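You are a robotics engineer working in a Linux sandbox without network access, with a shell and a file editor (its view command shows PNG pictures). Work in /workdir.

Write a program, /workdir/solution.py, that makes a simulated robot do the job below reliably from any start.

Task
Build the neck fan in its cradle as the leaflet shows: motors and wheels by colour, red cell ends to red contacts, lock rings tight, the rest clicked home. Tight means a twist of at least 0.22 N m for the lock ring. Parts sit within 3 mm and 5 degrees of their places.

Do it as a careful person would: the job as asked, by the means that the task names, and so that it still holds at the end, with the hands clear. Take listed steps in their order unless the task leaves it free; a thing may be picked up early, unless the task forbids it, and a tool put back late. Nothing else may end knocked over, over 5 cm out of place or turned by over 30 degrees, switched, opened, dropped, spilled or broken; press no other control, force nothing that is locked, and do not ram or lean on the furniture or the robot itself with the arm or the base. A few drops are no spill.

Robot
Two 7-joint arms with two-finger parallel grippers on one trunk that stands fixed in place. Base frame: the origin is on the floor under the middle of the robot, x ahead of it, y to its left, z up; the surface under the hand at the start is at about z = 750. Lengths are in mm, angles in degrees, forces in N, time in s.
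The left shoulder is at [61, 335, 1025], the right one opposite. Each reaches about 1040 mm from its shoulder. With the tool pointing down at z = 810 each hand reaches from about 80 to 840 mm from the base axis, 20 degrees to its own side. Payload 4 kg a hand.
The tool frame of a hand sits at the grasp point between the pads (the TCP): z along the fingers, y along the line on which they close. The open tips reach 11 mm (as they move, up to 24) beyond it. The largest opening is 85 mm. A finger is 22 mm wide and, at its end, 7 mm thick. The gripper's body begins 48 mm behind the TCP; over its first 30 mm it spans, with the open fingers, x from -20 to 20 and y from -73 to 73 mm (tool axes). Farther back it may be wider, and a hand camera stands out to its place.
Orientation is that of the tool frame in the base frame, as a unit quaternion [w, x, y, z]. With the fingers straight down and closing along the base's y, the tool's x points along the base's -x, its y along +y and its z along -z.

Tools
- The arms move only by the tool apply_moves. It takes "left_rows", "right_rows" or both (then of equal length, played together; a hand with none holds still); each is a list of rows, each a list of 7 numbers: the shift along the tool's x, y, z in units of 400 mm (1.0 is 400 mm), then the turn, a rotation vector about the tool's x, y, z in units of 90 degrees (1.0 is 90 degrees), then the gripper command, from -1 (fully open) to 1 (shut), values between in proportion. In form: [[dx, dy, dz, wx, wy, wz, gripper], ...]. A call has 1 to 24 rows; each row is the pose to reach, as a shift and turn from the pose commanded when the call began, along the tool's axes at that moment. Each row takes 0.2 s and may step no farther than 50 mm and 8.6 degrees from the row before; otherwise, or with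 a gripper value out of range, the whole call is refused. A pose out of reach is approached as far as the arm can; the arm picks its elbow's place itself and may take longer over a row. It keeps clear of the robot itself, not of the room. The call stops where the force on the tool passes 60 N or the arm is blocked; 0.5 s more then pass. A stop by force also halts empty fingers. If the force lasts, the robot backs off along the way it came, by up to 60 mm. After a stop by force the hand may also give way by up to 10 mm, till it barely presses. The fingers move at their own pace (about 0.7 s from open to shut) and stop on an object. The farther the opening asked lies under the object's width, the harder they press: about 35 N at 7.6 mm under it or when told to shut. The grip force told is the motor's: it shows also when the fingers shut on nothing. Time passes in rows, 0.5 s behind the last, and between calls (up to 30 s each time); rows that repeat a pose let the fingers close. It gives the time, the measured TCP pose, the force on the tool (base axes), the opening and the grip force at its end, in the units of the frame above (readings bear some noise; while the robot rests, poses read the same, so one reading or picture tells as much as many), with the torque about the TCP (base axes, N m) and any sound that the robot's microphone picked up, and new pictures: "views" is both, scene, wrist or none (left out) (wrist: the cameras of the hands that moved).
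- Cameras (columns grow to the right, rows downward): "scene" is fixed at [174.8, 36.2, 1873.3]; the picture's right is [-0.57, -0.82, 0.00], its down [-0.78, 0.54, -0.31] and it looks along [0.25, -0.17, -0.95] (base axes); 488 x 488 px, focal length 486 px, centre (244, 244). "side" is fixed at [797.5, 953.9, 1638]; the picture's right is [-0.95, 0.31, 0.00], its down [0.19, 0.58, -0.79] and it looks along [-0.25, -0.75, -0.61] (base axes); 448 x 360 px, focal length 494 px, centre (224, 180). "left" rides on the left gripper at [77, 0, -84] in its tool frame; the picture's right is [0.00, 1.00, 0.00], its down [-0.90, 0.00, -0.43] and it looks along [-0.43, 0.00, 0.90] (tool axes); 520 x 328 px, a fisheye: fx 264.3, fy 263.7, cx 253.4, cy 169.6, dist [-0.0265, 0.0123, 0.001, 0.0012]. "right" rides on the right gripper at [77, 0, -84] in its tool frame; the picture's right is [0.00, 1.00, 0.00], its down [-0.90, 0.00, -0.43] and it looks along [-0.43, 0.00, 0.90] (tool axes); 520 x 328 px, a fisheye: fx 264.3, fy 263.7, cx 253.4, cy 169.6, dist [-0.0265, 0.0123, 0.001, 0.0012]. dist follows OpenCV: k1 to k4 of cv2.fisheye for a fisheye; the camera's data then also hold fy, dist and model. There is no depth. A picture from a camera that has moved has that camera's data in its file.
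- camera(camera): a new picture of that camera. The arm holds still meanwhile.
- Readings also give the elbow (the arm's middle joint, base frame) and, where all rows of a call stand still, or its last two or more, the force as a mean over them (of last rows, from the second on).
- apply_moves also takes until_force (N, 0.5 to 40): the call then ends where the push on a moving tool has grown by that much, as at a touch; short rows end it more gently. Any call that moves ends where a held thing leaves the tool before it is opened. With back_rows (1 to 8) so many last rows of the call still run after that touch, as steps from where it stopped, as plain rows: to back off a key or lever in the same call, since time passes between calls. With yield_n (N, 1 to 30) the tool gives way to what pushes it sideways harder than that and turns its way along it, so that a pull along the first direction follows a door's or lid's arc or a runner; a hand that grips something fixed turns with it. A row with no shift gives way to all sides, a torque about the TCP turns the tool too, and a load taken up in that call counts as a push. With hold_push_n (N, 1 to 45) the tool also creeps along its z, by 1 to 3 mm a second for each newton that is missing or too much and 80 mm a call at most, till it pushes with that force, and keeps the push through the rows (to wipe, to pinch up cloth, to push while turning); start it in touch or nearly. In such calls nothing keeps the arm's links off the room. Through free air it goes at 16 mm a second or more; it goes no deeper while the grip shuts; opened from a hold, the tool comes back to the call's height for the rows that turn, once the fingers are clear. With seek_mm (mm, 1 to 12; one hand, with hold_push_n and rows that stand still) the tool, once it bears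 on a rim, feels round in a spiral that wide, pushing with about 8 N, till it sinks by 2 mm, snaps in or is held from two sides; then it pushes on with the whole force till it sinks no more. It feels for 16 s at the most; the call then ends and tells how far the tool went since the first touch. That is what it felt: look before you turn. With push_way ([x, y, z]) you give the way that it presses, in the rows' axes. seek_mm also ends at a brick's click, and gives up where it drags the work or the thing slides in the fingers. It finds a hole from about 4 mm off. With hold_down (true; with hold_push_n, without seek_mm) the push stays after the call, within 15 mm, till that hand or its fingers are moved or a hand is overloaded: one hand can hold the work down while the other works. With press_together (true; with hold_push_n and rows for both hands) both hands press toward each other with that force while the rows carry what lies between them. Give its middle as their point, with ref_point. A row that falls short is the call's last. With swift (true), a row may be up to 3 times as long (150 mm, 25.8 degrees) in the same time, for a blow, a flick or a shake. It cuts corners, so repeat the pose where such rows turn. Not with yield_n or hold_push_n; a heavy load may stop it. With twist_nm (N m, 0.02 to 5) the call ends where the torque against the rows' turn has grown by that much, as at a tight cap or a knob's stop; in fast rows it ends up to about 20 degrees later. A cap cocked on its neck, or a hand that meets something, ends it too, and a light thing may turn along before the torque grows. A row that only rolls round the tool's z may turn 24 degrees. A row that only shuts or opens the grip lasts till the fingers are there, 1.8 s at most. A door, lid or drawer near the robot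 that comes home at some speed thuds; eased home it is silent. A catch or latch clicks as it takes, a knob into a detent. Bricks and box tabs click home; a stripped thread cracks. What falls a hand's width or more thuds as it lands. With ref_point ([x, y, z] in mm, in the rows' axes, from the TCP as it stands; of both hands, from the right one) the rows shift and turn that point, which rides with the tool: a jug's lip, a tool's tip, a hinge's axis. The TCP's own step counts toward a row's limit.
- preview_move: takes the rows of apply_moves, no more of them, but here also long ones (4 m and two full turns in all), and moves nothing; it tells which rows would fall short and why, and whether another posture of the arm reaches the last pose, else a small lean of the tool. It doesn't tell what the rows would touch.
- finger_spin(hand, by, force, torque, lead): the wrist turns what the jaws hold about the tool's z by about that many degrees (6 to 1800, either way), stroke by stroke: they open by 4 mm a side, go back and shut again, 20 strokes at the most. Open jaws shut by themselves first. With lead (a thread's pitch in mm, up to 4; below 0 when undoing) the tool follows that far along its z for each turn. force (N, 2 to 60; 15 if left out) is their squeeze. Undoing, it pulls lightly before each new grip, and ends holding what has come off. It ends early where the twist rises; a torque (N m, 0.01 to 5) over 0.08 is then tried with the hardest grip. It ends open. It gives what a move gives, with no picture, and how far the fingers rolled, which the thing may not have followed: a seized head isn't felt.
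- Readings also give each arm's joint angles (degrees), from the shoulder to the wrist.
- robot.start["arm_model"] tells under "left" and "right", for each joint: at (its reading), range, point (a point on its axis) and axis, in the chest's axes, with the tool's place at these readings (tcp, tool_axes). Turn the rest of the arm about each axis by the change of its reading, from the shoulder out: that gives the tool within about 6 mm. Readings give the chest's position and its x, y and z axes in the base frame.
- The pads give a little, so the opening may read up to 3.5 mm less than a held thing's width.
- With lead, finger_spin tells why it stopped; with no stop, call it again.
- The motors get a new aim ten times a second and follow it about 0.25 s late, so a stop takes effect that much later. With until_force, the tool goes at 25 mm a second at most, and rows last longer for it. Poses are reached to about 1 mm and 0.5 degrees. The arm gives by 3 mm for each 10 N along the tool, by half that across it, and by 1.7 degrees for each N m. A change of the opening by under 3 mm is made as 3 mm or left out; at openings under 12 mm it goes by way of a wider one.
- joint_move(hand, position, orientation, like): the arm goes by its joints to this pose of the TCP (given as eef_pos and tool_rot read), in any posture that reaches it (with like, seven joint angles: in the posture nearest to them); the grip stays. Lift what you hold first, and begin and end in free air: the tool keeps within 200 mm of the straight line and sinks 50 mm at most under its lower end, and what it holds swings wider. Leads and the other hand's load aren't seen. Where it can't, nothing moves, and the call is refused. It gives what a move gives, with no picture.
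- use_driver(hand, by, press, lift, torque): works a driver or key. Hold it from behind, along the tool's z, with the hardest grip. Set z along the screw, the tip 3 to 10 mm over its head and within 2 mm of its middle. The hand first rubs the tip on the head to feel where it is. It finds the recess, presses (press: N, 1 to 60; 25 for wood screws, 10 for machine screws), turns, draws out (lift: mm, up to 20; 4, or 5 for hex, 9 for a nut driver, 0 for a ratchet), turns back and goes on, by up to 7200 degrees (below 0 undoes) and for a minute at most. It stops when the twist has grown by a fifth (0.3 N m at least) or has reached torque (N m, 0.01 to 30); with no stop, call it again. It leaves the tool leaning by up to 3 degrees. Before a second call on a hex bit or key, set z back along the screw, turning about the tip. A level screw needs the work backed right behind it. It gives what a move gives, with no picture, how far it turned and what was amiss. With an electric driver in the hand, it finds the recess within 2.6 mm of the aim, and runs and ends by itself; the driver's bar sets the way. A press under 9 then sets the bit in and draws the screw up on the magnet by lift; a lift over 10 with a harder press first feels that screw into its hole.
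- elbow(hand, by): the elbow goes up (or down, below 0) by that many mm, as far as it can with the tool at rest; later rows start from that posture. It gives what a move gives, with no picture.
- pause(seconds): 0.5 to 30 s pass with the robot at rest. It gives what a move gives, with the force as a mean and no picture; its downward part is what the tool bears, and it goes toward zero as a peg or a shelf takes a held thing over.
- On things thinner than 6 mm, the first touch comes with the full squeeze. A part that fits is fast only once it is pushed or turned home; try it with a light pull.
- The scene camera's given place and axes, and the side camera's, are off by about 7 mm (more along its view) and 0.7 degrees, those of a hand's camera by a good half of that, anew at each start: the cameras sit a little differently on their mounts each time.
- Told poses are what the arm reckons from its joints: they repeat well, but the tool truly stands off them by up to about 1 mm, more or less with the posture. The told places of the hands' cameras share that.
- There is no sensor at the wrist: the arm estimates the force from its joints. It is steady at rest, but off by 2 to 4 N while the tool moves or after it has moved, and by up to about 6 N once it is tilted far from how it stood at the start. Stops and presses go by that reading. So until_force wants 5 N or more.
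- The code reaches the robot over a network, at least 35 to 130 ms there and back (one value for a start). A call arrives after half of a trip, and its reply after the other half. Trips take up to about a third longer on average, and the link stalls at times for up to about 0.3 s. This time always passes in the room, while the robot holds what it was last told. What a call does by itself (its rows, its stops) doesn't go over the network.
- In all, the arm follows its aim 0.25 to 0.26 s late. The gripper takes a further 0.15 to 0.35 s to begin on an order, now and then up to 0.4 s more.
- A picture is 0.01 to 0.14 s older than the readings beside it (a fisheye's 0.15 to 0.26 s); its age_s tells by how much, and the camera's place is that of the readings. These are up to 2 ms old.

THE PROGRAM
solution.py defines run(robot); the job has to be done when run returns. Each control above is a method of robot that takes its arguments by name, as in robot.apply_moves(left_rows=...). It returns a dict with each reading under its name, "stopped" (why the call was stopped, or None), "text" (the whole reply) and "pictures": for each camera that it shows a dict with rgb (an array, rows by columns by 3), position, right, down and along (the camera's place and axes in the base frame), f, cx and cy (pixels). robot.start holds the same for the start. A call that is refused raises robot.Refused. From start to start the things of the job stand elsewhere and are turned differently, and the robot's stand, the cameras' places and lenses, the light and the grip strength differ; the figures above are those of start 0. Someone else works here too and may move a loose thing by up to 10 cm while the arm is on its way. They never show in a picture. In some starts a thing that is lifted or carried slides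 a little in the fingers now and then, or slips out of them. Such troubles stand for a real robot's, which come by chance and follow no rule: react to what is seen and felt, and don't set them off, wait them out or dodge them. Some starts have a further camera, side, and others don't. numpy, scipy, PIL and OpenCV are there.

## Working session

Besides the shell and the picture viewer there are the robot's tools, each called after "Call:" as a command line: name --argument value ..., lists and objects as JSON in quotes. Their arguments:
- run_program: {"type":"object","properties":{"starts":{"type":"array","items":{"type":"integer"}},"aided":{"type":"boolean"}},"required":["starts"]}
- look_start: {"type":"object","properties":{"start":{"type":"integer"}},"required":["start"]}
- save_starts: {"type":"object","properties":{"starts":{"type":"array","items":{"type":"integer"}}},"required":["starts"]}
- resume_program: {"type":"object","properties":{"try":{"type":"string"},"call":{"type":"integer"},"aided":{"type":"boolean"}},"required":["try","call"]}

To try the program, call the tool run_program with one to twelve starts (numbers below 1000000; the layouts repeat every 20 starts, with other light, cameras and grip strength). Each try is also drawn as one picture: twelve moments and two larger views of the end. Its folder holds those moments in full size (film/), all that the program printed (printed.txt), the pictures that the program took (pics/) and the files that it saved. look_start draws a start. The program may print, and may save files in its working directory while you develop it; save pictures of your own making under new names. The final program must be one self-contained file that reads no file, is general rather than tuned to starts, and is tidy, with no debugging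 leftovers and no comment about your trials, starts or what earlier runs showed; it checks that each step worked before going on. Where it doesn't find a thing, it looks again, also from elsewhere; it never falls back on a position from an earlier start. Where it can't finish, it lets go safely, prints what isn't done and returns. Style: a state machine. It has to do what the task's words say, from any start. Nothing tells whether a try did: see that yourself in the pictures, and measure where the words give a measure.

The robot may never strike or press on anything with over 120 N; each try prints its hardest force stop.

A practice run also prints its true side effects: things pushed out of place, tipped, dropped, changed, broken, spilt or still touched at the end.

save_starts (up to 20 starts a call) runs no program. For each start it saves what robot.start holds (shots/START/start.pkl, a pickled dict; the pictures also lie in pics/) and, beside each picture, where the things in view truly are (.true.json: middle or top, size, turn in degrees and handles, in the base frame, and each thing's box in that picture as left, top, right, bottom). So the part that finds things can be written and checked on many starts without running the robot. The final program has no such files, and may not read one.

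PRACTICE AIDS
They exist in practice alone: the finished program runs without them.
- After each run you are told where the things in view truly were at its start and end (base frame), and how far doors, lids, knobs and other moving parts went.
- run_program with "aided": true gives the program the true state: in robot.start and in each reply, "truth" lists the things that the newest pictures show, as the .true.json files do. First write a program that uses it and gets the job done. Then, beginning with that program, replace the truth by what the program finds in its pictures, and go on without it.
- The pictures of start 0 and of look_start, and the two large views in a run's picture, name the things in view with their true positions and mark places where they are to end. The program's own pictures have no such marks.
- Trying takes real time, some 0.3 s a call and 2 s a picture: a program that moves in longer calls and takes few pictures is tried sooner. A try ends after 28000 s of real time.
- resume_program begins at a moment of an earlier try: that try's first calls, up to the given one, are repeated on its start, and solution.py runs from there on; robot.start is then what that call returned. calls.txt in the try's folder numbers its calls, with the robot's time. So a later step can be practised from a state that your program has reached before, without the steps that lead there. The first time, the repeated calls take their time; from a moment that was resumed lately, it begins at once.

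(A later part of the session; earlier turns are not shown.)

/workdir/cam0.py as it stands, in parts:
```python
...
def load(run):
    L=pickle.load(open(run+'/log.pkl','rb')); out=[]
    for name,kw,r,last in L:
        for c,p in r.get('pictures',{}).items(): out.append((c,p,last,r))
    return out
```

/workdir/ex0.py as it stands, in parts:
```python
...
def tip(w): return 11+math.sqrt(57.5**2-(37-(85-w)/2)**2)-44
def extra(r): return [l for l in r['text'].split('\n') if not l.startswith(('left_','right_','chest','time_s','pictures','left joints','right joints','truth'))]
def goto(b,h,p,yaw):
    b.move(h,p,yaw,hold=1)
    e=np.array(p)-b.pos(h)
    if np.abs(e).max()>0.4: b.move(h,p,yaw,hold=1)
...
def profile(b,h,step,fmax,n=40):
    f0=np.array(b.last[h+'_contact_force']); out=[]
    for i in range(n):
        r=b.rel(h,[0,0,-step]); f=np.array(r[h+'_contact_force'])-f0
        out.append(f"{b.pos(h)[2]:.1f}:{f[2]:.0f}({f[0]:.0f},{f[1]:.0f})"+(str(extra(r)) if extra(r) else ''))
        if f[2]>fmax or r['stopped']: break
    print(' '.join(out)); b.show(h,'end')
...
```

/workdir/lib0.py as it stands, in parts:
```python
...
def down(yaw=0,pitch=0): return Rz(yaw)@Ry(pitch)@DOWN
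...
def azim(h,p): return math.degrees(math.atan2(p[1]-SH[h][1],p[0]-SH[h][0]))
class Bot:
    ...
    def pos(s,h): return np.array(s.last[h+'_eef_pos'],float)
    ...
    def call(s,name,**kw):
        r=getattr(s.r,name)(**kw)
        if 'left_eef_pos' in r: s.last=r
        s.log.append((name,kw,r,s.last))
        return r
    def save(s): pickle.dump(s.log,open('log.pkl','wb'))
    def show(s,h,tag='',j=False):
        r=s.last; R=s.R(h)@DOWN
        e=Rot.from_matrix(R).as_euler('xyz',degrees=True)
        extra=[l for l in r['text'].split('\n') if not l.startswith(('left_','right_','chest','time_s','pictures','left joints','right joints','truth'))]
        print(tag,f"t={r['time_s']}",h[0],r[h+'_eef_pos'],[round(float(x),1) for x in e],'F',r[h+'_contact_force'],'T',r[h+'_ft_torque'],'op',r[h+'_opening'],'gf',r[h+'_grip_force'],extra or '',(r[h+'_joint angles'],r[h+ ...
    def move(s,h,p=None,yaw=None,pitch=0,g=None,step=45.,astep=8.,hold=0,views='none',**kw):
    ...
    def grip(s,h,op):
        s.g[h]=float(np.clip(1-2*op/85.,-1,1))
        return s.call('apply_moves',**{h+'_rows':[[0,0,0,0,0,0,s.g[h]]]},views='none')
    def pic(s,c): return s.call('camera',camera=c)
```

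```bash
cd /workdir && cat band0.py col0.py && python3 -c "
import pickle
G=pickle.load(open('G1.pkl','rb'));print({k:round(float(x),2) for k,x in G.items()})
import json,glob
print(glob.glob('shots/4/*'),glob.glob('shots/4/pics/*'))
s=pickle.load(open('shots/4/start.pkl','rb'));print(s.keys());print(s['arm_model']);print(s['text'])
"; ls runs; ls runs/011_start4 runs/011_start4/film | head -40
```

```text
from fit0 import *
def band(G):
    g=lambda k:G[k]; S=[('T',0,g('pl_y'),(g('pl_hx'),g('pl_hy')),-8,0,None,0)]
    for s in (-1,1):
        ax=s*g('ax')
        for t in (-1,1): S.append(('TB',ax+t*g('bl_dx'),g('bl_y'),(g('bl_hx'),g('bl_hy')),0,g('bl_z'),None,0))
    for s in (-1,1):
        ax=s*g('ax')
        S+=[('Tt',ax,g('pod_y'),g('so_R'),g('fl_z'),g('so_z'),g('so_r'),g('fl_z')),
            ('TB',ax,g('pod_y'),g('pod_R'),0,g('pod_z'),g('pod_r'),g('fl_z')),
            ('Tt',ax,g('pod_y'),g('nk_R'),g('pod_z'),g('nk_z'),g('pod_r'),0),
            ('TBt',ax,g('tr_y'),(g('tr_hx'),g('tr_hy')),0,g('tr_z'),(g('tr_ix'),g('tr_iy')),g('tr_f')),
            ('T',ax,g('rc_y'),(g('rc_hx'),g('rc_hy')),g('tr_f'),g('rc_z'),None,0),
            ('T',ax,g('sc_y'),(g('sc_hx'),g('rc_hy')),g('tr_f'),g('sc_z'),None,0),
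            ('T',ax,g('tg_y'),(g('tg_hx'),g('tg_hy')),0,g('tg_z'),None,0)]
    S.append(('TBt',0,g('np_y'),(g('np_hx'),g('np_hy')),0,g('np_z'),(g('np_ix'),g('np_iy')),g('np_f')))
    return S
G0=dict(x=550,y=-29,z=758,yaw=0,pl_y=0,pl_hx=110,pl_hy=140,ax=70,bl_dx=27,bl_y=-7,bl_hx=8,bl_hy=26,bl_z=8,pod_y=-98,so_R=13,so_r=9.5,fl_z=3,so_z=9,pod_R=27,pod_z=18,pod_r=22.5,nk_R=24.5,nk_z=28,
 tr_y=-12,tr_hx=18,tr_hy=48,tr_z=13,tr_ix=16,tr_iy=46,tr_f=3,rc_y=-47,rc_hx=9,rc_hy=1.5,rc_z=19,sc_y=22,sc_hx=8,sc_z=19,tg_y=-66,tg_hx=8,tg_hy=3.5,tg_z=12,np_y=106,np_hx=35,np_hy=18,np_z=20,np_ix=26,np_iy=12,np_f=5)
if __name__=='__main__':
    V=[View(c,p,l) for c,p,l,r in load('runs/005_start4')]
    G=dict(G0); mo=[h+str(i) for h in 'rl' for i in range(6)]
    far=[v for v in V if v.tcp[2]>880]
    solve(far,band,G,mo+['x','y','yaw'],[10,8,6],use=range(5))
    solve(V,band,G,mo+['x','y','yaw','pl_hx','pl_hy','bl_dx','bl_y','bl_hx','bl_hy','bl_z','ax'],[8,6,4,3],use=range(5))
    print({k:round(float(x),2) for k,x in G.items() if G0.get(k)!=x})
    obs,r,w,I,Wd=solve(V,band,G,['x'],[1])
    cv2.imwrite('v/a.png',np.vstack([overlay(obs[k][0],Wd[0],obs[k][1],2.5,(20,30,520,240)) for k in (8,20,6)]))
    pickle.dump(G,open('G.pkl','wb'))
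from fit0 import *
import json,glob
np.set_printoptions(precision=2,suppress=True,linewidth=200)
def tablecol(rgb):
    a=rgb.reshape(-1,3)[::7].astype(float)+1; u=np.log(a[:,0]/a[:,1]); v=np.log(a[:,2]/a[:,1])
    m=(u<-0.15)&(v<-0.03)&(v>-0.5)&(a[:,1]>50)
    return np.median(a[m],0),m.mean()
T=[]
for i in range(20):
    s=pickle.load(open(f'shots/{i}/start.pkl','rb'))
    for h in ('left','right'):
        c,f=tablecol(s['pictures'][h]['rgb']); T.append([*c,np.log(c[0]/c[1]),np.log(c[2]/c[1]),f])
T=np.array(T); print(T.min(0),T.max(0),np.median(T,0))
ims=[pickle.load(open(f'shots/{i}/start.pkl','rb'))['pictures']['left' if i%2 else 'right']['rgb'] for i in (2,3,5,6,8,9,13,14,16,17,18,19)]
cv2.imwrite('v/a.png',np.vstack([np.hstack(ims[r*3:r*3+3]) for r in range(4)])[...,::-1])
{'x': 549.72, 'y': -27.89, 'z': 758.93, 'yaw': 0.01, 'pl_y': 0.0, 'pl_hx': 107.0, 'pl_hy': 136.15, 'ax': 67.92, 'bl_dx': 25.72, 'bl_y': -8.02, 'bl_hx': 8.18, 'bl_hy': 24.94, 'bl_z': 9.37, 'pod_y': -96.79, 'so_R': 13.0, 'so_r': 8.93, 'fl_z': 3.0, 'so_z': 15.01, 'pod_R': 28.8, 'pod_z': 19.1, 'pod_r': 22.81, 'nk_R': 22.81, 'nk_z': 27.43, 'tr_y': -12.96, 'tr_hx': 16.78, 'tr_hy': 45.5, 'tr_z': 13.25, 'tr_ix': 14.34, 'tr_iy': 42.88, 'tr_f': 3.0, 'rc_y': -47.81, 'rc_hx': 8.3, 'rc_hy': 1.35, 'rc_z': 19.71, 'sc_y': 21.85, 'sc_hx': 8.23, 'sc_z': 19.48, 'tg_y': -63.47, 'tg_hx': 8.13, 'tg_hy': 3.91, 'tg_z': 13.31, 'np_y': 106.87, 'np_hx': 33.76, 'np_hy': 16.81, 'np_z': 18.31, 'np_ix': 25.31, 'np_iy': 11.31, 'np_f': 5.0, 'r0': -2.76, 'r1': 1.17, 'r2': 5.28, 'r3': 0.19, 'r4': -0.15, 'r5': -0.09, 'l0': -1.51, 'l1': -4.36, 'l2': 1.51, 'l3': -0.22, 'l4': -0.02, 'l5': -0.42, 'sb_d': 33.17, 'sb_t': 3.7, 'sb_l': 8.94, 'sb_z': 9.5, 'nb_y': 128.38, 'nb_l': 14.78}
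['shots/4/start.pkl', 'shots/4/pics'] ['shots/4/pics/000_scene.png', 'shots/4/pics/000_left.json', 'shots/4/pics/000_left.png', 'shots/4/pics/000_side.true.json', 'shots/4/pics/000_scene.json', 'shots/4/pics/000_scene.true.json', 'shots/4/pics/000_right.true.json', 'shots/4/pics/000_right.png', 'shots/4/pics/000_left.true.json', 'shots/4/pics/000_side.json', 'shots/4/pics/000_right.json', 'shots/4/pics/000_side.png']
dict_keys(['stopped', 'text', 'time_s', 'left_eef_pos', 'left_tool_rot', 'left_contact_force', 'left_ft_torque', 'left_opening', 'left_grip_force', 'left_joint angles', 'left_elbow', 'right_eef_pos', 'right_tool_rot', 'right_contact_force', 'right_ft_torque', 'right_opening', 'right_grip_force', 'right_joint angles', 'right_elbow', 'chest position', 'chest axes', 'pictures', 'arm_model'])
{'left': {'at': [-28.72, 19.11, -67.31, 85.77, 17.54, 86.81, 141.58], 'range': [[-175.0, 175.0], [-126.0, 126.0], [-175.0, 175.0], [2.0, 145.0], [-175.0, 175.0], [-117.0, 117.0], [-175.0, 175.0]], 'point': [[60.0, 330.0, -128.4], [57.4, 334.7, 0.0], [114.7, 373.4, 198.8], [171.4, 401.7, 399.5], [330.8, 267.5, 389.7], [413.5, 201.6, 383.7], [413.2, 201.4, 216.3]], 'axis': [[0.0, 0.0, -1.0], [-0.4806, 0.877, 0.0], [0.2871, 0.1573, 0.9449], [0.5792, 0.7572, -0.302], [0.7821, -0.6206, -0.0563], [0.6216, 0.7834, -0.0011], [-0.0012, -0.0004, -1.0]], 'slides': [False, False, False, False, False, False, False], 'tcp': [413.0, 201.3, 74.2], 'tool_axes': [[-1.0, 0.0002, 0.0012], [0.0002, 1.0, -0.0004], [-0.0012, -0.0004, -1.0]]}, 'right': {'at': [-15.76, 29.76, -52.09, 80.0, 23.47, 81.4, 143.93], 'range': [[-175.0, 175.0], [-126.0, 126.0], [-175.0, 175.0], [2.0, 145.0], [-175.0, 175.0], [-117.0, 117.0], [-175.0, 175.0]], 'point': [[60.0, -330.0, -128.4], [58.5, -335.2, 0.0], [157.3,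 -369.7, 182.6], [254.7, -393.1, 367.8], [418.2, -266.9, 339.1], [502.8, -205.1, 323.2], [502.9, -205.3, 155.8]], 'axis': [[0.0, 0.0, 1.0], [0.2717, 0.9624, 0.0], [-0.4777, 0.1348, -0.8681], [-0.4922, 0.7774, 0.3916], [-0.7995, -0.5817, 0.1497], [-0.5886, 0.8084, -0.0023], [-0.0013, 0.0019, 1.0]], 'slides': [False, False, False, False, False, False, False], 'tcp': [503.1, -205.6, 13.7], 'tool_axes': [[-1.0, 0.0003, -0.0013], [0.0003, 1.0, -0.0019], [0.0013, -0.0019, -1.0]]}}
time_s: 0.0
left_eef_pos: [413.0, 201.0, 1098.9]
left_tool_rot: [-0.001, 0.0, 1.0, 0.0]
left_contact_force: [0.0, 0.0, 0.0]
left_ft_torque: [0.0, 0.0, 0.0]
left_opening: 85.1
left_grip_force: 0.0
left_joint angles: [-28.7, 19.1, -67.3, 85.8, 17.5, 86.8, 141.6]
left_elbow: [172.0, 402.0, 1423.9]
right_eef_pos: [503.2, -205.8, 1038.5]
right_tool_rot: [0.001, 0.0, 1.0, -0.001]
right_contact_force: [0.0, 0.0, 0.0]
right_ft_torque: [0.0, 0.0, 0.0]
right_opening: 85.1
right_grip_force: 0.0
right_joint angles: [-15.8, 29.8, -52.1, 80.0, 23.5, 81.4, 143.9]
right_elbow: [254.9, -393.1, 1393.1]
chest position: [0.2, -0.0, 1024.9]
chest axes: [[1.0, -0.0002, 0.0], [0.0002, 1.0, 0.0], [0.0, 0.0, 1.0]]
002_start1
003_start0
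004_start0
005_start4
006_start4
007_start4
008_start4
009_start4
010_start4
011_start4
runs/011_start4:
calls.txt
film
film.png
log.pkl
pics
printed.txt
solution.py

runs/011_start4/film:
00_0s.png
01_14s.png
02_33s.png
03_48s.png
04_62s.png
05_75s.png
06_94s.png
07_107s.png
08_121s.png
09_138s.png
10_165s.png
11_186s.png
```

View /workdir/start0/pics/000_scene.png

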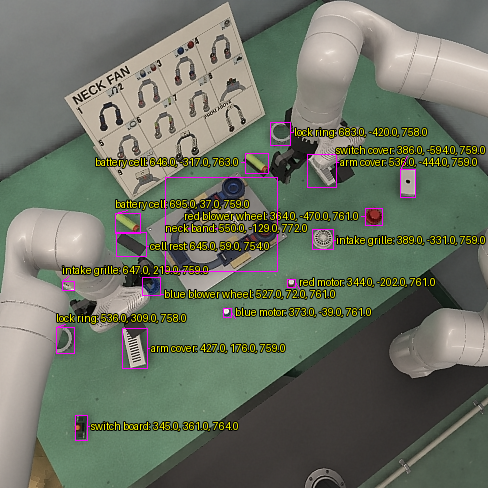

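```bash
cd /workdir && cat tab.py; python3 - <<'E'
import json
t=json.load(open('shots/4/pics/000_scene.true.json'))
t=t['things'] if isinstance(t,dict) else t
for x in t[:3]: print(x)
print([x['name'] for x in t])
E
cat runs/011_start4/printed.txt | tail -40 | cut -c1-220
```

```text
import json,glob,pickle,numpy as np
from collections import defaultdict
allt=defaultdict(list)
for i in range(20):
    th={}
    for f in glob.glob(f'shots/{i}/pics/*.true.json'):
        for t in json.load(open(f))['things']:
            th[(t['name'],tuple(t['centre']))]=t
    s=pickle.load(open(f'shots/{i}/start.pkl','rb'))
    print(i,len(th),list(s['pictures']),s['left_eef_pos'],s['right_eef_pos'],s['chest position'], s['left_tool_rot'])
    for k,t in sorted(th.items()):
        allt[t['name']].append((i,t['centre'],t['yaw'],t['tilt'],t['foot_top_z'],t['size']))
for n,l in allt.items():
    print('==',n,set(tuple(x[5]) for x in l))
    print('  '+' | '.join(f"{x[0]}:{int(x[1][0])},{int(x[1][1])},{int(x[1][2])} y{int(x[2])}"+(f" t{x[3]}" if x[3] else '') for x in l))
{'name': 'intake grille', 'centre': [332.0, -283.0, 759.0], 'size': [50.0, 50.0, 18.0], 'yaw': 144.0, 'tilt': 0, 'foot_top_z': [750.0, 768.0], 'box': [248, 166, 265, 183]}
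{'name': 'intake grille', 'centre': [352.0, 13.0, 759.0], 'size': [50.0, 50.0, 18.0], 'yaw': 127.0, 'tilt': 0, 'foot_top_z': [750.0, 768.0], 'box': [289, 260, 308, 278]}
{'name': 'red motor', 'centre': [411.0, -54.0, 761.0], 'size': [18.0, 18.0, 21.0], 'yaw': -29.0, 'tilt': 0, 'foot_top_z': [750.0, 771.0], 'box': [264, 253, 271, 260]}
['intake grille', 'intake grille', 'red motor', 'blue motor', 'red blower wheel', 'blue blower wheel', 'lock ring', 'lock ring', 'battery cell', 'battery cell', 'arm cover', 'arm cover', 'switch board', 'switch cover', 'cell rest', 'neck band']
red motor [411.0, -54.0, 761.0] -29.0
intake grille [352.0, 13.0, 759.0] 127.0
switch cover [388.0, -149.0, 759.0] -40.0
red blower wheel [552.0, -316.0, 761.0] -157.0
arm cover [653.0, -317.0, 759.0] -79.0
battery cell [535.0, -186.0, 759.0] 96.0
switch board [407.0, 463.0, 764.0] 99.0
lock ring [553.0, 373.0, 758.0] 162.0
 t=182.4 l [449.5, 79.9, 1020.7] [0.4, -60.0, -90.5] F [1.6, 3.5, 0.0] T [-0.06, 0.35, -0.09] op 85.1 gf 0.1  
```

```bash
cd /workdir && cat > lay.py <<'E'
import json,glob,pickle
def layout(i):
    th={}
    for f in glob.glob(f'/workdir/shots/{i}/pics/*.true.json'):
        for t in json.load(open(f))['things']: th[(t['name'],tuple(t['centre']))]=t
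    return list(th.values())
if __name__=='__main__':
    ab={'intake grille':'G','red motor':'Mr','blue motor':'Mb','red blower wheel':'Wr','blue blower wheel':'Wb','lock ring':'R','battery cell':'C','arm cover':'A','switch board':'B','switch cover':'S','cell rest':'rest','neck band':'BAND'}
    for i in range(20):
        L=sorted(layout(i),key=lambda t:ab.get(t['name'],t['name']))
        print(i,' '.join(f"{ab.get(t['name'],t['name'])}:{t['centre'][0]:.0f},{t['centre'][1]:.0f}"+(f"/{t['yaw']:.0f}" if ab.get(t['name']) in('C','A','B','S','rest',None) else '')+(f"z{t['centre'][2]:.0f}t{t['tilt']}" if t['name']=='battery cell' else '') for t in L))
E
python3 lay.py
```

```text
0 A:536,-444/88 A:427,176/-108 B:345,361/148 BAND:550,-129 C:646,-317/-77z763t0 C:695,37/110z759t120 G:389,-331 G:647,219 Mb:373,-39 Mr:344,-202 R:683,-420 R:536,309 S:386,-594/139 Wb:527,72 Wr:364,-470 rest:645,59/23
1 A:561,-242/-83 A:508,397/-3 B:263,152/-171 BAND:550,21 C:492,-138/108z759t0 C:564,216/-89z763t7 G:500,-385 G:404,369 Mb:336,174 Mr:348,-21 R:583,-339 R:660,342 S:733,-221/120 Wb:387,211 Wr:327,-223 rest:524,220/-8
2 A:387,-471/58 A:363,88/173 B:361,196/40 C:545,-171/-91z763t0 C:600,252/-143z759t60 G:585,-379 G:774,272 Mb:657,172 Mr:331,8 R:500,-286 R:642,400 S:360,-317/95 Wb:413,336 Wr:318,-92 rest:560,215/0 rest:545,-171/-1
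3 A:770,-339/7 A:336,-136/-36 B:627,156/-77 C:571,-410/-163z761t5 C:471,44/74z759t0 G:752,-456 G:633,289 Mb:311,-16 Mr:420,-304 R:482,-456 R:529,169 S:380,-482/-162 Wb:324,61 Wr:435,-367 rest:557,-362/-23 rest:560,65/0
4 A:653,-317/-79 A:704,330/-127 B:407,463/99 BAND:550,-29 C:535,-186/96z759t0 C:581,163/49z761t8 G:332,-283 G:352,13 Mb:387,135 Mr:411,-54 R:672,-445 R:553,373 S:388,-149/-40 Wb:426,225 Wr:552,-316 rest:560,-215/0
5 A:688,-387/97 A:354,1/-77 B:312,358/-68 C:620,-274/-89z759t0 C:633,161/139z759t120 G:287,-307 G:366,253 Mb:376,186 Mr:412,-271 R:540,-384 R:544,403 S:382,-443/-82 Wb:515,294 Wr:367,-176 rest:560,165/0 rest:560,-215/0
6 A:494,-335/-89 A:646,348/33 B:429,370/-88 BAND:550,-79 C:703,-264/96z762t5 C:627,168/-75z759t0 G:511,-465 G:332,24 Mb:397,185 Mr:414,-213 R:689,-348 R:551,314 S:346,-381/60 Wb:463,149 Wr:317,-248 rest:560,115/0
7 A:430,-595/98 A:434,255/133 B:328,293/-94 C:655,-321/-52z759t0 C:499,78/177z759t0 G:792,-417 G:365,-78 Mb:441,79 Mr:410,-226 R:551,-417 R:546,204 S:379,-367/69 Wb:359,85 Wr:454,-381 neck fan leaflet:787,-37/-92 rest:560,65/0
8 A:718,-286/-22 A:351,422/-100 B:647,276/155 BAND:550,-29 C:597,-225/-95z763t0 C:567,150/-88z763t0 G:315,-342 G:662,164 Mb:371,84 Mr:424,-185 R:496,-382 R:602,411 S:499,-470/-137 Wb:539,235 Wr:335,-209 rest:567,150/2
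9 A:346,-37/-53 A:630,264/-6 B:262,43/-98 BAND:550,-29 C:631,-275/154z759t0 C:552,235/-139z759t0 G:364,-389 G:380,315 Mb:425,156 Mr:350,-238 R:720,-426 R:557,343 S:497,-427/136 Wb:397,219 Wr:546,-292 rest:560,165/0
10 A:318,-226/-39 A:406,397/-103 B:537,408/-94 C:531,-211/-90z763t0 C:640,139/137z759t110 G:565,-330 G:537,251 Mb:448,187 Mr:400,-140 R:727,-383 R:629,261 S:408,-529/77 Wb:345,111 Wr:441,-214 rest:531,-211/0 rest:560,165/0
11 A:310,-84/124 A:505,245/73 B:362,379/-66 C:665,-234/16z759t0 C:640,172/45z759t162 G:355,-422 G:489,463 Mb:474,166 Mr:464,-313 R:653,-362 R:605,347 S:525,-455/-46 Wb:333,149 Wr:409,-243 rest:560,-215/0 rest:560,165/0
12 A:386,-141/-71 A:485,455/122 B:419,321/23 BAND:550,-29 C:561,-238/-114z763t0 C:618,197/-83z762t5 G:666,-244 G:337,34 Mb:478,165 Mr:308,-65 R:595,-335 R:598,344 S:364,-403/-77 Wb:380,175 Wr:412,-217 rest:561,-238/-24
13 A:661,-233/170 A:546,420/-111 B:390,429/-131 C:594,-217/-169z763t0 C:655,172/22z759t0 G:381,-318 G:300,146 Mb:366,21 Mr:401,-222 R:590,-357 R:601,275 S:439,-431/133 Wb:418,167 Wr:368,-119 rest:560,165/0 rest:560,-215/0
14 A:618,-393/-177 A:365,151/14 B:640,218/21 C:613,-256/-104z763t0 C:650,97/-98z759t0 G:362,-92 G:326,404 Mb:559,189 Mr:402,-201 R:499,-531 R:572,313 S:473,-291/172 Wb:454,166 Wr:281,-265 rest:560,115/0 rest:613,-256/-14
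15 A:325,-110/-66 A:616,249/178 B:410,483/-161 BAND:550,-29 C:656,-231/-137z759t0 C:512,128/-108z759t90 G:555,-529 G:280,263 Mb:399,116 Mr:455,-182 R:726,-329 R:539,322 S:332,-271/71 Wb:452,272 Wr:493,-285 rest:560,-215/0
16 A:412,-257/-34 A:372,387/-119 B:320,215/-23 C:595,-156/-78z763t0 C:595,286/-66z763t0 G:579,-267 G:373,477 Mb:375,184 Mr:409,-94 R:675,-237 R:639,513 S:564,-358/-156 Wb:515,308 Wr:491,-113 rest:595,-156/12 rest:595,286/24
17 A:291,-382/23 A:648,108/4 B:459,170/37 C:565,-320/-127z759t0 C:550,98/-96z759t150 G:678,-309 G:507,369 Mb:530,197 Mr:320,-197 R:627,-457 R:540,276 S:439,-491/-11 Wb:371,107 Wr:485,-321 rest:560,-265/0 rest:569,148/-7
18 A:366,113/151 A:397,445/-69 B:661,450/122 C:522,-88/118z759t114 C:659,266/-128z759t0 G:598,-464 G:618,543 Mb:532,335 Mr:461,-133 R:457,-245 R:631,367 S:369,-346/-27 Wb:505,389 Wr:360,-32 rest:560,-115/0 rest:560,265/0
19 A:565,-217/-92 A:637,444/-15 B:240,91/-37 BAND:550,21 C:541,-164/-96z763t0 C:710,167/71z759t0 G:383,-267 G:467,404 Mb:362,117 Mr:302,-97 R:481,-354 R:623,299 S:658,-329/113 Wb:391,236 Wr:376,-155 rest:570,-165/-4
```

```bash
cd /workdir && cat > ex1.py <<'E'
from ex0 import *
from lay import layout
# name: (grip width, tip height above own bottom, seat bottom z, force)
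P={'motor':(16,14,769,24),'wheel':(24,13,775,26),'grille':(43,9,783,20),'ring':(58,5,783,10),'cell':(18,7,763,14),'arm cover':(34,9,767,22),'switch board':(16,12,766.5,25),'switch cover':(34,9,772.3,28)}
def psi_yaw(h,p,yaw=None):
    a=azim(h,p)
    if yaw is None: return a+180
    return min((yaw+180*k for k in range(-3,4)),key=lambda y:abs(y-a-180))
def away(b,h):
    b.move(h,b.pos(h)*[1,1,0]+[0,0,900]); b.move(h,[400,380 if h=='left' else -350,920],psi_yaw(h,[400,380 if h=='left' else -350]))
def job(b,h,kind,t,xy,off,gy=None,py=None,seek=4,name=None):
    w,tz,zs,F=P[kind]; c=t['centre']; z0=t['foot_top_z'][0]
    b.g[h]=1-2*(w+16)/85
    y=psi_yaw(h,c,gy) if kind!='cell' else gy
    b.move(h,[*c[:2],860],y); goto(b,h,[*c[:2],z0+tz+tip(w)+30],y); goto(b,h,[*c[:2],z0+tz+tip(w)],y)
    b.grip(h,0); pg=b.pos(h); op=b.last[h+'_opening']; b.move(h,[*c[:2],870],y)
    y=psi_yaw(h,xy,py) if kind!='cell' else py
    zt=zs+pg[2]-z0; q=np.array(xy)+off
    b.move(h,[*q,870],y); goto(b,h,[*q,zt+(22 if kind in('motor','wheel') else 12)],y)
    t0=b.last['time_s']; p0=b.pos(h)
    r=b.call('apply_moves',**{h+'_rows':[[0,0,0,0,0,0,1]]*3},hold_push_n=F,views='none',**({'seek_mm':seek} if seek else {}))
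    print(kind,h,'op',op,'start',np.round(p0[:2]-xy,1),'end',np.round(b.pos(h)-[*xy,zt],1),'F',r[h+'_contact_force'],'dt',round(r['time_s']-t0,1),extra(r))
    if kind=='ring':
        r=b.call('finger_spin',hand=h,by=1000,torque=0.45,lead=2.5); print('  spin',np.round(b.pos(h)-[*xy,zt],1),extra(r))
    b.grip(h,w+12); b.move(h,b.pos(h)+[0,0,70])
    r=b.pic(h); T=r['truth']; T=T['things'] if isinstance(T,dict) else T
    print('   T',[(x['name'],x['centre'],x['tilt'],x['foot_top_z']) for x in T if x['name']==t['name'] and np.hypot(*(np.array(x['centre'][:2])-xy))<20])
    away(b,h)
E
cat > solution.py <<'E'
import sys; sys.path.insert(0,'/workdir')
from ex1 import *
def run(robot):
    b=Bot(robot); L=layout(19); by=21
    def f(n,side): return [t for t in L if t['name']==n and (side is None or (t['centre'][1]>by)==(side=='left'))][0]
    red,blue=np.array([482,by-96.]),np.array([618,by-96.])
    away(b,'left'); away(b,'right')
    try:
        job(b,'right','motor',f('red motor',None),red,[1.5,0])
        job(b,'left','motor',f('blue motor',None),blue,[-2,2])
        job(b,'right','wheel',f('red blower wheel',None),red,[0,1.2])
        job(b,'left','wheel',f('blue blower wheel',None),blue,[2,-1.5])
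        job(b,'left','grille',f('intake grille','left'),red,[0,0],seek=0)
        job(b,'right','grille',f('intake grille','right'),blue,[2,1.5])
        job(b,'left','ring',f('lock ring','left'),red,[0,1.2])
        job(b,'right','ring',f('lock ring','right'),blue,[-2,1.5])
        t=f('switch board',None); job(b,'left','switch board',t,[550,by+108],[1.2,1.2],t['yaw'],0)
        t=f('arm cover','left'); job(b,'left','arm cover',t,[482,by-12],[1.2,1.2],t['yaw']+90,90)
        t=f('arm cover','right'); job(b,'right','arm cover',t,[618,by-12],[-2,1.5],t['yaw']+90,90)
        t=f('switch cover',None); job(b,'right','switch cover',t,[550,by+108],[1.5,-1.5],t['yaw'],0)
    finally: b.save()
E
```

```text
(no output)
```

Call:
run_program --starts '[19]' --aided true

```text
start 19: the program ran to its end; ended at 450 s after 192 calls; force stops 0; side effects: none; picture: runs/012_start19/film.png
truly, at the start (base frame, mm): intake grille middle [383.0, -267.0, 759.0], turned 101.0 degrees; intake grille middle [467.0, 404.0, 759.0], turned -57.0 degrees; red motor middle [302.0, -97.0, 761.0], turned -18.0 degrees; blue motor middle [362.0, 117.0, 761.0], turned -22.0 degrees; red blower wheel middle [376.0, -155.0, 761.0], turned 168.0 degrees; blue blower wheel middle [391.0, 236.0, 761.0], turned -63.0 degrees; lock ring middle [481.0, -354.0, 758.0], turned -109.0 degrees; lock ring middle [623.0, 299.0, 758.0], turned -161.0 degrees; battery cell middle [541.0, -164.0, 763.0], turned -96.0 degrees; battery cell middle [710.0, 167.0, 759.0], turned 71.0 degrees; arm cover middle [565.0, -217.0, 759.0], turned -92.0 degrees; arm cover middle [637.0, 444.0, 759.0], turned -15.0 degrees; switch board middle [240.0, 91.0, 764.0], turned -37.0 degrees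; switch cover middle [658.0, -329.0, 759.0], turned 113.0 degrees; cell rest middle [570.0, -165.0, 754.0], turned -4.0 degrees; neck band middle [550.0, 21.0, 772.0], turned 0.0 degrees
truly, at the end (base frame, mm): intake grille middle [618.0, -75.0, 792.0], turned 112.0 degrees; intake grille middle [482.0, -75.0, 796.0], turned -126.0 degrees; blue motor middle [618.0, -76.0, 780.0], turned -24.0 degrees; red blower wheel middle [484.0, -75.0, 791.0], turned 157.0 degrees; blue blower wheel middle [618.0, -76.0, 786.0], turned -81.0 degrees; lock ring middle [618.0, -75.0, 787.0], turned -93.0 degrees; lock ring middle [482.0, -75.0, 791.0], turned 128.0 degrees; battery cell middle [541.0, -164.0, 763.0], turned -96.0 degrees; battery cell middle [710.0, 167.0, 759.0], turned 71.0 degrees; arm cover middle [618.0, 9.0, 776.0], turned 0.0 degrees; arm cover middle [482.0, 9.0, 776.0], turned -180.0 degrees; switch board middle [551.0, 129.0, 780.0], turned 0.0 degrees; switch cover middle [551.0, 129.0, 781.0], turned 180.0 degrees; cell rest middle [560.0, 215.0, 754.0], turned 0.0 degrees; cell rest middle [570.0, -165.0, 754.0], turned -4.0 degrees; neck band middle [550.0, 21.0, 772.0], turned 0.0 degrees
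since the first touch: [-2.1, -3.6, -4.4]', 'heard: snap', 'stopped in row 3 (right hand): it sank and bears again, or is held from two sides; the commanded pose is now the measured one']
   T [('intake grille', [619.0, -76.0, 792.0], 0, [783.0, 801.0])]
ring left op 58.3 start [-0.3  0.9] end [-0.1  1.2 -0.5] F [-1.2, -0.3, 0.0] dt 7.5 ['the left tool went since the first touch: [0.0, 0.8, -0.2]', 'stopped in row 3 (left hand): it sank and bears again, or is held from two sides; the commanded pose is now the measured one']
  spin [ 0.4  0.4 -0.6] ['fingers rolled: 21.0', 'strokes: 1', 'stopped: it has come off its thread and is still held']
   T [('lock ring', [482.0, -75.0, 791.0], 0, [783.0, 799.0])]
ring right op 58.0 start [-2.1  1.9] end [ 0.7  0.  -1.4] F [-0.2, 2.8, 10.0] dt 18.0 ['the right tool went since the first touch: [1.4, -0.5, -1.0]']
  spin [-0.7 -0.6 -0.3] ['fingers rolled: 721.0', 'strokes: 7', 'stopped: the twist at the wrist rose to the torque asked for']
   T [('lock ring', [618.0, -75.0, 787.0], 0, [779.0, 795.0])]
switch board left op 16.0 start [1.4 1. ] end [-0.8  0.6 -1.2] F [1.2, -0.3, -0.1] dt 14.3 ['the left tool went since the first touch: [-2.9, -0.2, -11.2]', 'heard: snap', 'stopped in row 3 (left hand): it sank and bears again, or is held from two sides; the commanded pose is now the measured one']
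   T [('switch board', [549.0, 129.0, 780.0], 0, [766.0, 794.0])]
arm cover left op 34.0 start [1.3 1. ] end [-0.3  1.5  5. ] F [-0.6, -0.1, 0.2] dt 6.8 ['the left tool went since the first touch: [-1.7, 0.8, -4.5]', 'heard: snap', 'stopped in row 3 (left hand): it sank and bears again, or is held from two sides; the commanded pose is now the measured one']
   T [('arm cover', [482.0, 9.0, 776.0], 0, [767.0, 786.0])]
arm cover right op 34.0 start [-2.   1.3] end [-0.8 -0.6  0.2] F [2.1, 0.9, 1.6] dt 6.1 ['the right tool went since the first touch: [0.4, -2.6, -4.3]', 'heard: snap', 'stopped in row 3 (right hand): it sank and bears again, or is held from two sides; the commanded pose is now the measured one']
   T [('arm cover', [618.0, 8.0, 776.0], 0, [767.0, 786.0])]
switch cover right op 34.0 start [ 1.9 -1.3] end [ 0.6 -0.4 -0.5] F [3.8, 1.5, 1.7] dt 5.0 ['the right tool went since the first touch: [-1.7, 0.6, -6.6]', 'heard: snap', 'stopped in row 3 (right hand): it sank and bears again, or is held from two sides; the commanded pose is now the measured one']
   T [('switch cover', [551.0, 129.0, 781.0], 0, [772.0, 791.0])]
```

```bash
cd /workdir && head -14 runs/012_start19/printed.txt | cut -c1-420
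```

```text
motor right op 14.8 start [ 2.  -0.6] end [3.3 0.6 0.4] F [0.4, 6.3, 8.1] dt 18.5 ['the right tool went since the first touch: [1.8, 0.7, -0.8]']
   T [('red motor', [482.0, -76.0, 781.0], 0, [770.0, 791.0])]
motor left op 14.8 start [-3.1  1.8] end [-0.6  0.6 -1.2] F [-0.3, -0.8, -0.2] dt 9.4 ['the left tool went since the first touch: [1.6, -1.0, -5.9]', 'heard: snap', 'stopped in row 3 (left hand): it sank and bears again, or is held from two sides; the commanded pose is now the measured one']
   T [('blue motor', [618.0, -80.0, 789.0], 2, [778.0, 800.0])]
wheel right op 23.6 start [1.1 1.2] end [3.4 1.6 4.4] F [0.7, 0.0, 2.5] dt 7.0 ['the right tool went since the first touch: [2.3, 0.4, -19.3]', 'stopped in row 3 (right hand): it sank and bears again, or is held from two sides; the commanded pose is now the measured one']
   T [('red blower wheel', [485.0, -73.0, 791.0], 17, [772.0, 809.0])]
wheel left op 23.6 start [ 2.2 -1.7] end [ 2.  -1.7  5. ] F [-1.4, -0.2, 1.3] dt 3.7 ['the left tool went since the first touch: [0.0, -0.6, -8.2]', 'stopped in row 3 (left hand): it sank and bears again, or is held from two sides; the commanded pose is now the measured one']
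   T [('blue blower wheel', [619.0, -76.0, 791.0], 5, [777.0, 804.0])]
grille left op 42.4 start [-0.7  0.1] end [-0.4 -0.2  5. ] F [-4.3, 2.1, 14.9] dt 1.2 []
   T [('intake grille', [482.0, -76.0, 797.0], 1, [787.0, 806.0])]
grille right op 42.8 start [2.1 2.4] end [ 0.8 -1.2 -1. ] F [-0.1, 1.2, 1.4] dt 18.8 ['the right tool went since the first touch: [-2.1, -3.6, -4.4]', 'heard: snap', 'stopped in row 3 (right hand): it sank and bears again, or is held from two sides; the commanded pose is now the measured one']
   T [('intake grille', [619.0, -76.0, 792.0], 0, [783.0, 801.0])]
ring left op 58.3 start [-0.3  0.9] end [-0.1  1.2 -0.5] F [-1.2, -0.3, 0.0] dt 7.5 ['the left tool went since the first touch: [0.0, 0.8, -0.2]', 'stopped in row 3 (left hand): it sank and bears again, or is held from two sides; the commanded pose is now the measured one']
  spin [ 0.4  0.4 -0.6] ['fingers rolled: 21.0', 'strokes: 1', 'stopped: it has come off its thread and is still held']
```

```bash
cd /workdir
python3 - <<'E'
import pickle,numpy as np,cv2
L=pickle.load(open('runs/012_start19/log.pkl','rb'))
ims=[]
for i,(n,kw,r,last) in enumerate(L):
    if 'pictures' in r and r['pictures']:
        for c,p in r['pictures'].items(): ims.append(p['rgb'][40:260,130:390])
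    if 22<i<36:
        h='left'; print(i,n,{k:(v if 'rows' not in k else np.round(v[-1],3).tolist()) for k,v in kw.items()},last['time_s'],last[h+'_eef_pos'],last[h+'_opening'],last[h+'_grip_force'],last[h+'_contact_force'])
cv2.imwrite('v/a.png',cv2.resize(np.hstack(ims[:4]),None,fx=1.4,fy=1.4,interpolation=cv2.INTER_CUBIC)[...,::-1])
E
```

```text
23 apply_moves {'left_rows': [-0.001, 0.0, -0.002, 0.001, -0.0, -0.002, 0.247], 'views': 'none'} 57.0 [361.1, 116.8, 818.7] 31.5 0.0 [0.0, -0.8, -0.1]
24 apply_moves {'left_rows': [0.001, -0.002, 0.076, 0.001, -0.0, -0.002, 0.247], 'views': 'none'} 58.0 [362.3, 116.7, 788.1] 31.5 0.1 [-0.7, -0.4, -0.1]
25 apply_moves {'left_rows': [0.0, 0.0, 0.0, 0.0, 0.0, 0.0, 1.0], 'views': 'none'} 59.5 [362.3, 116.8, 788.3] 14.8 35.9 [0.0, 0.0, 1.3]
26 apply_moves {'left_rows': [-0.002, -0.001, -0.204, -0.003, 0.002, 0.003, 1.0], 'views': 'none'} 60.6 [362.4, 117.4, 870.2] 14.8 35.7 [-0.2, -1.3, -0.6]
27 apply_moves {'left_rows': [0.792, 0.022, 0.001, 0.001, -0.0, 0.008, 1.0], 'views': 'none'} 63.0 [615.5, -73.6, 868.9] 14.8 36.0 [-1.2, 0.1, -0.1]
28 apply_moves {'left_rows': [0.0, -0.002, 0.099, 0.0, 0.0, -0.0, 1.0], 'views': 'none'} 64.2 [616.4, -72.7, 830.3] 14.8 35.7 [0.9, -1.1, 0.1]
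29 apply_moves {'left_rows': [-0.0, 0.001, 0.002, 0.0, -0.003, -0.0, 1.0], 'views': 'none'} 65.3 [614.9, -73.2, 829.3] 14.8 35.6 [0.3, -1.0, -0.5]
30 apply_moves {'left_rows': [0, 0, 0, 0, 0, 0, 1], 'hold_push_n': 24, 'views': 'none', 'seek_mm': 4} 74.7 [617.4, -74.4, 806.1] 14.8 35.9 [-0.3, -0.8, -0.2]
31 apply_moves {'left_rows': [0.0, 0.0, 0.0, 0.0, 0.0, 0.0, 0.341], 'views': 'none'} 76.1 [617.4, -74.4, 806.0] 27.2 0.0 [0.8, -1.9, 0.0]
32 apply_moves {'left_rows': [-0.0, 0.001, -0.175, 0.003, 0.0, -0.0, 0.341], 'views': 'none'} 77.2 [617.8, -74.3, 877.4] 27.6 0.0 [0.7, 0.1, -0.8]
33 camera {'camera': 'left'} 77.2 [617.8, -74.3, 877.4] 27.6 0.0 [0.7, 0.1, -0.8]
34 apply_moves {'left_rows': [0.0, -0.0, -0.056, -0.002, -0.005, -0.0, 0.341], 'views': 'none'} 78.4 [617.8, -74.3, 898.2] 27.6 0.1 [0.4, -1.1, 0.8]
35 apply_moves {'left_rows': [-1.107, -0.601, -0.044, -0.004, 0.004, -0.492, 0.341], 'views': 'none'} 81.8 [399.6, 380.0, 917.7] 27.6 0.0 [-0.4, -0.5, -1.6]
```

View /workdir/v/a.png

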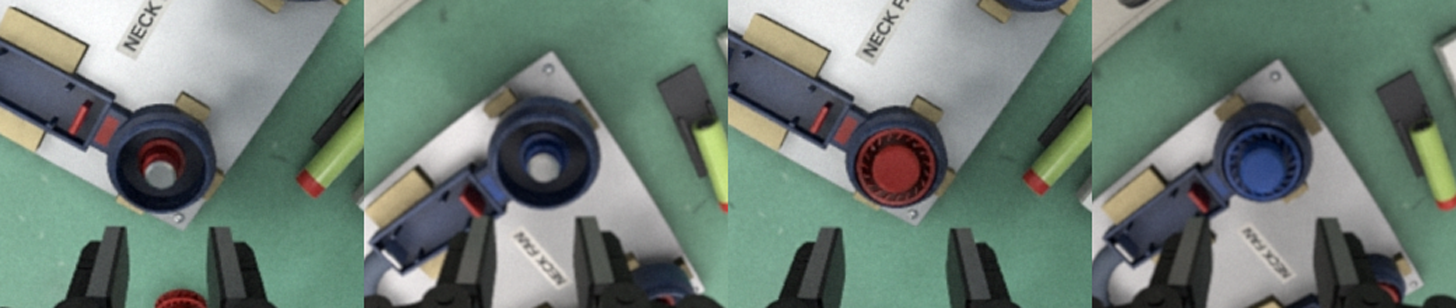

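```bash
cd /workdir && sed -n 30,40p runs/012_start19/calls.txt | cut -c1-150; cat > solution.py <<'E'
import sys; sys.path.insert(0,'/workdir')
from ex1 import *
def tr(b,h,names):
    r=b.pic(h); T=r['truth']; T=T['things'] if isinstance(T,dict) else T
    print('   T',[(x['name'],x['centre'],x['tilt'],x['foot_top_z']) for x in T if x['name'] in names])
def run(robot):
    b=Bot(robot); L=layout(19); by=21; h='left'
    blue=np.array([618,by-96.])
    try:
        tr(b,h,['blue motor']); b.call('pause',seconds=1); tr(b,h,['blue motor']); tr(b,'scene',['blue motor','red motor'])
        b.grip(h,0); y=b.yaw(h); goto(b,h,[*blue,790+tip(0)+4],y); profile(b,h,1.5,25,20); b.move(h,[*blue,870],y); tr(b,h,['blue motor'])
        c=[391,236]; y=psi_yaw(h,c); b.g[h]=1-2*40/85
        b.move(h,[*c,870],y); goto(b,h,[*c,763+tip(24)+30],y); goto(b,h,[*c,763+tip(24)],y); b.grip(h,0); pg=b.pos(h); print('grasp',pg)
        b.move(h,[*c,870],y); y=psi_yaw(h,blue); b.move(h,[*blue,870],y); zt=775+pg[2]-750
        for off in ([0,0],[1,0],[-1,0],[0,1],[0,-1],[0,0]):
            q=blue+off; goto(b,h,[*q,zt+18],y); goto(b,h,[*q,zt+9],y); f0=np.array(b.last[h+'_contact_force']); out=[]
            for i in range(14):
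                r=b.rel(h,[0,0,-1.2]); f=np.array(r[h+'_contact_force'])-f0; d=b.pos(h)-[*blue,zt]
                out.append(f"{d[2]:.1f}:{f[2]:.0f}"+(str(extra(r)) if extra(r) else ''))
                if f[2]>6: break
            print(off,np.round(d[:2],1),np.round(f[:2]),' '.join(out))
            b.rel(h,[0,0,10]); tr(b,h,['blue blower wheel'])
    finally: b.save()
E
```

```text
30 65.3 s apply_moves
31 74.7 s apply_moves
32 76.1 s apply_moves
33 77.2 s apply_moves
34 77.5 s camera
35 78.4 s apply_moves
36 81.8 s apply_moves
37 83.4 s apply_moves
38 85.2 s apply_moves
39 86.2 s apply_moves
40 87.3 s apply_moves
```

Call:
resume_program --try "012_start19" --call 33 --aided true

```text
start 19: the program ran to its end; ended at 174 s after 103 calls; force stops 0; side effects: nf wheel blue is still touched; picture: runs/013_start19/film.png
truly, at the start (base frame, mm): intake grille middle [383.0, -267.0, 759.0], turned 101.0 degrees; intake grille middle [467.0, 404.0, 759.0], turned -57.0 degrees; red motor middle [302.0, -97.0, 761.0], turned -18.0 degrees; blue motor middle [362.0, 117.0, 761.0], turned -22.0 degrees; red blower wheel middle [376.0, -155.0, 761.0], turned 168.0 degrees; blue blower wheel middle [391.0, 236.0, 761.0], turned -63.0 degrees; lock ring middle [481.0, -354.0, 758.0], turned -109.0 degrees; lock ring middle [623.0, 299.0, 758.0], turned -161.0 degrees; battery cell middle [541.0, -164.0, 763.0], turned -96.0 degrees; battery cell middle [710.0, 167.0, 759.0], turned 71.0 degrees; arm cover middle [565.0, -217.0, 759.0], turned -92.0 degrees; arm cover middle [637.0, 444.0, 759.0], turned -15.0 degrees; switch board middle [240.0, 91.0, 764.0], turned -37.0 degrees; switch cover middle [658.0, -329.0, 759.0], turned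 113.0 degrees; cell rest middle [570.0, -165.0, 754.0], turned -4.0 degrees; neck band middle [550.0, 21.0, 772.0], turned 0.0 degrees
truly, at the end (base frame, mm): intake grille middle [383.0, -267.0, 759.0], turned 101.0 degrees; intake grille middle [467.0, 404.0, 759.0], turned -57.0 degrees; red motor middle [484.0, -88.0, 790.0], turned -26.0 degrees; blue motor middle [620.0, -86.0, 789.0], turned -24.0 degrees; red blower wheel middle [376.0, -155.0, 761.0], turned 168.0 degrees; blue blower wheel middle [621.0, -77.0, 814.0], turned -82.0 degrees; lock ring middle [481.0, -354.0, 758.0], turned -109.0 degrees; lock ring middle [623.0, 299.0, 758.0], turned -161.0 degrees; battery cell middle [541.0, -164.0, 763.0], turned -96.0 degrees; battery cell middle [710.0, 167.0, 759.0], turned 71.0 degrees; arm cover middle [565.0, -217.0, 759.0], turned -92.0 degrees; arm cover middle [637.0, 444.0, 759.0], turned -15.0 degrees; switch board middle [240.0, 91.0, 764.0], turned -37.0 degrees; switch cover middle [658.0, -329.0, 759.0], turned 113.0 degrees; neck band middle [550.0, 9.0, 777.0], turned 1.0 degrees; cell rest middle [570.0, -165.0, 754.0], turned -4.0 degrees
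   T [('blue motor', [618.0, -80.0, 789.0], 2, [778.0, 800.0])]
   T [('blue motor', [618.0, -80.0, 789.0], 2, [778.0, 800.0])]
   T [('red motor', [482.0, -79.0, 790.0], 2, [779.0, 801.0]), ('blue motor', [618.0, -80.0, 789.0], 2, [778.0, 800.0])]
823.0:2(1,1) 823.0:3(0,1) 822.9:6(-1,2) 822.9:7(-1,2) 822.9:10(-2,3) 822.9:11(-3,3) 823.1:13(-4,4) 823.1:15(-4,4) 823.1:18(-5,5) 823.1:18(-5,4) 823.1:21(-6,5) 823.1:22(-7,5) 822.7:25(-8,6) 822.7:26(-8,6)
end t=95.0 l [619.2, -76.6, 822.7] [0.2, 0.8, 144.3] F [-10.7, 7.8, 37.0] T [0.09, 0.2, -0.11] op 0.0 gf 26.0  
   T [('blue motor', [619.0, -81.0, 789.0], 2, [778.0, 800.0])]
grasp [390.9 236.2 787.1]
[0, 0] [ 4.  -2.5] [-3. -3.] 22.1:-43['stops so far: 1', 'stopped in row 1 (left hand): the arm was blocked; the commanded pose is now the measured one'] 22.1:-42['stops so far: 1'] 22.1:-40['stops so far: 1'] 22.1:-38['stops so far: 1'] 21.8:-37['stops so far: 1'] 21.8:-36['stops so far: 1'] 21.8:-35['stops so far: 1'] 21.8:-33['stops so far: 1'] 21.8:-32['stops so far: 1'] 21.9:-30['stops so far: 1'] 21.9:-29['stops so far: 1'] 21.9:-28['stops so far: 1'] 21.8:-27['stops so far: 1'] 21.8:-26['stops so far: 1']
   T [('blue blower wheel', [623.0, -79.0, 810.0], 1, [799.0, 822.0])]
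[1, 0] [ 3.1 -0.7] [-2.  1.] 21.7:2['stops so far: 2'] 21.7:2['stops so far: 2'] 21.7:4['stops so far: 2'] 21.6:6['stops so far: 2']
   T [('blue blower wheel', [622.0, -77.0, 814.0], 1, [802.0, 825.0])]
[-1, 0] [ 1.3 -1.4] [-1.  1.] 21.4:1['stops so far: 2'] 21.4:3['stops so far: 2'] 21.4:4['stops so far: 2'] 21.4:5['stops so far: 2'] 21.4:6['stops so far: 2'] 21.4:8['stops so far: 2']
   T [('blue blower wheel', [620.0, -78.0, 810.0], 2, [798.0, 822.0])]
[0, 1] [ 2.1 -1.4] [-3.  2.] 21.7:2['stops so far: 3'] 21.7:4['stops so far: 3'] 21.7:5['stops so far: 3'] 21.7:6['stops so far: 3']
   T [('blue blower wheel', [621.0, -77.0, 810.0], 1, [799.0, 822.0])]
[0, -1] [ 2.6 -1.8] [-2.  1.] 21.9:2['stops so far: 4'] 21.8:2['stops so far: 4'] 21.8:4['stops so far: 4'] 21.8:5['stops so far: 4'] 21.6:7['stops so far: 4']
   T [('blue blower wheel', [621.0, -78.0, 810.0], 1, [799.0, 822.0])]
[0, 0] [ 2.3 -1.2] [-1.  2.] 21.9:1['stops so far: 5'] 21.9:3['stops so far: 5'] 21.9:4['stops so far: 5'] 21.9:6['stops so far: 5']
   T [('blue blower wheel', [621.0, -77.0, 814.0], 1, [803.0, 826.0])]
```

```bash
cd /workdir
cat > solution.py <<'E'
import sys; sys.path.insert(0,'/workdir')
from ex1 import *
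def tr(b,h,names):
    r=b.pic(h); T=r['truth']; T=T['things'] if isinstance(T,dict) else T
    print('   T',[(x['name'],x['centre'],x['tilt'],x['foot_top_z']) for x in T if x['name'] in names])
def run(robot):
    b=Bot(robot); L=layout(19); by=21; h='left'
    blue=np.array([618,by-96.])
    try:
        b.grip(h,20.5); b.show(h,'open'); b.rel(h,[0,0,60],2); tr(b,h,['blue motor'])
        c=[391,236]; y=psi_yaw(h,c); b.g[h]=1-2*40/85
        b.move(h,[*c,870],y); goto(b,h,[*c,763+tip(24)+30],y); goto(b,h,[*c,763+tip(24)],y); b.grip(h,0); pg=b.pos(h); print('grasp',pg)
        b.move(h,[*c,870],y); y=psi_yaw(h,blue); b.move(h,[*blue,870],y); zt=775+pg[2]-750
        for off in ([0,0],[1,0],[-1,0],[0,1],[0,-1],[0,-2],[-2,0],[0,0]):
            q=blue+off; goto(b,h,[*q,zt+18],y); f0=np.array(b.last[h+'_contact_force']); out=[]; d0=b.pos(h)[:2]-blue
            for i in range(16):
                r=b.rel(h,[0,0,-1.5]); f=np.array(r[h+'_contact_force'])-f0; d=b.pos(h)-[*blue,zt]
                if i>3: out.append(f"{d[2]:.1f}:{f[2]:.0f}"+(str(extra(r)) if extra(r) else ''))
                if f[2]>6: break
            print(off,np.round(d0,1),np.round(d[:2],1),np.round(f[:2]),' '.join(out))
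            b.rel(h,[0,0,20])
        tr(b,h,['blue blower wheel','blue motor'])
    finally: b.save()
E
```

```text
(no output)
```

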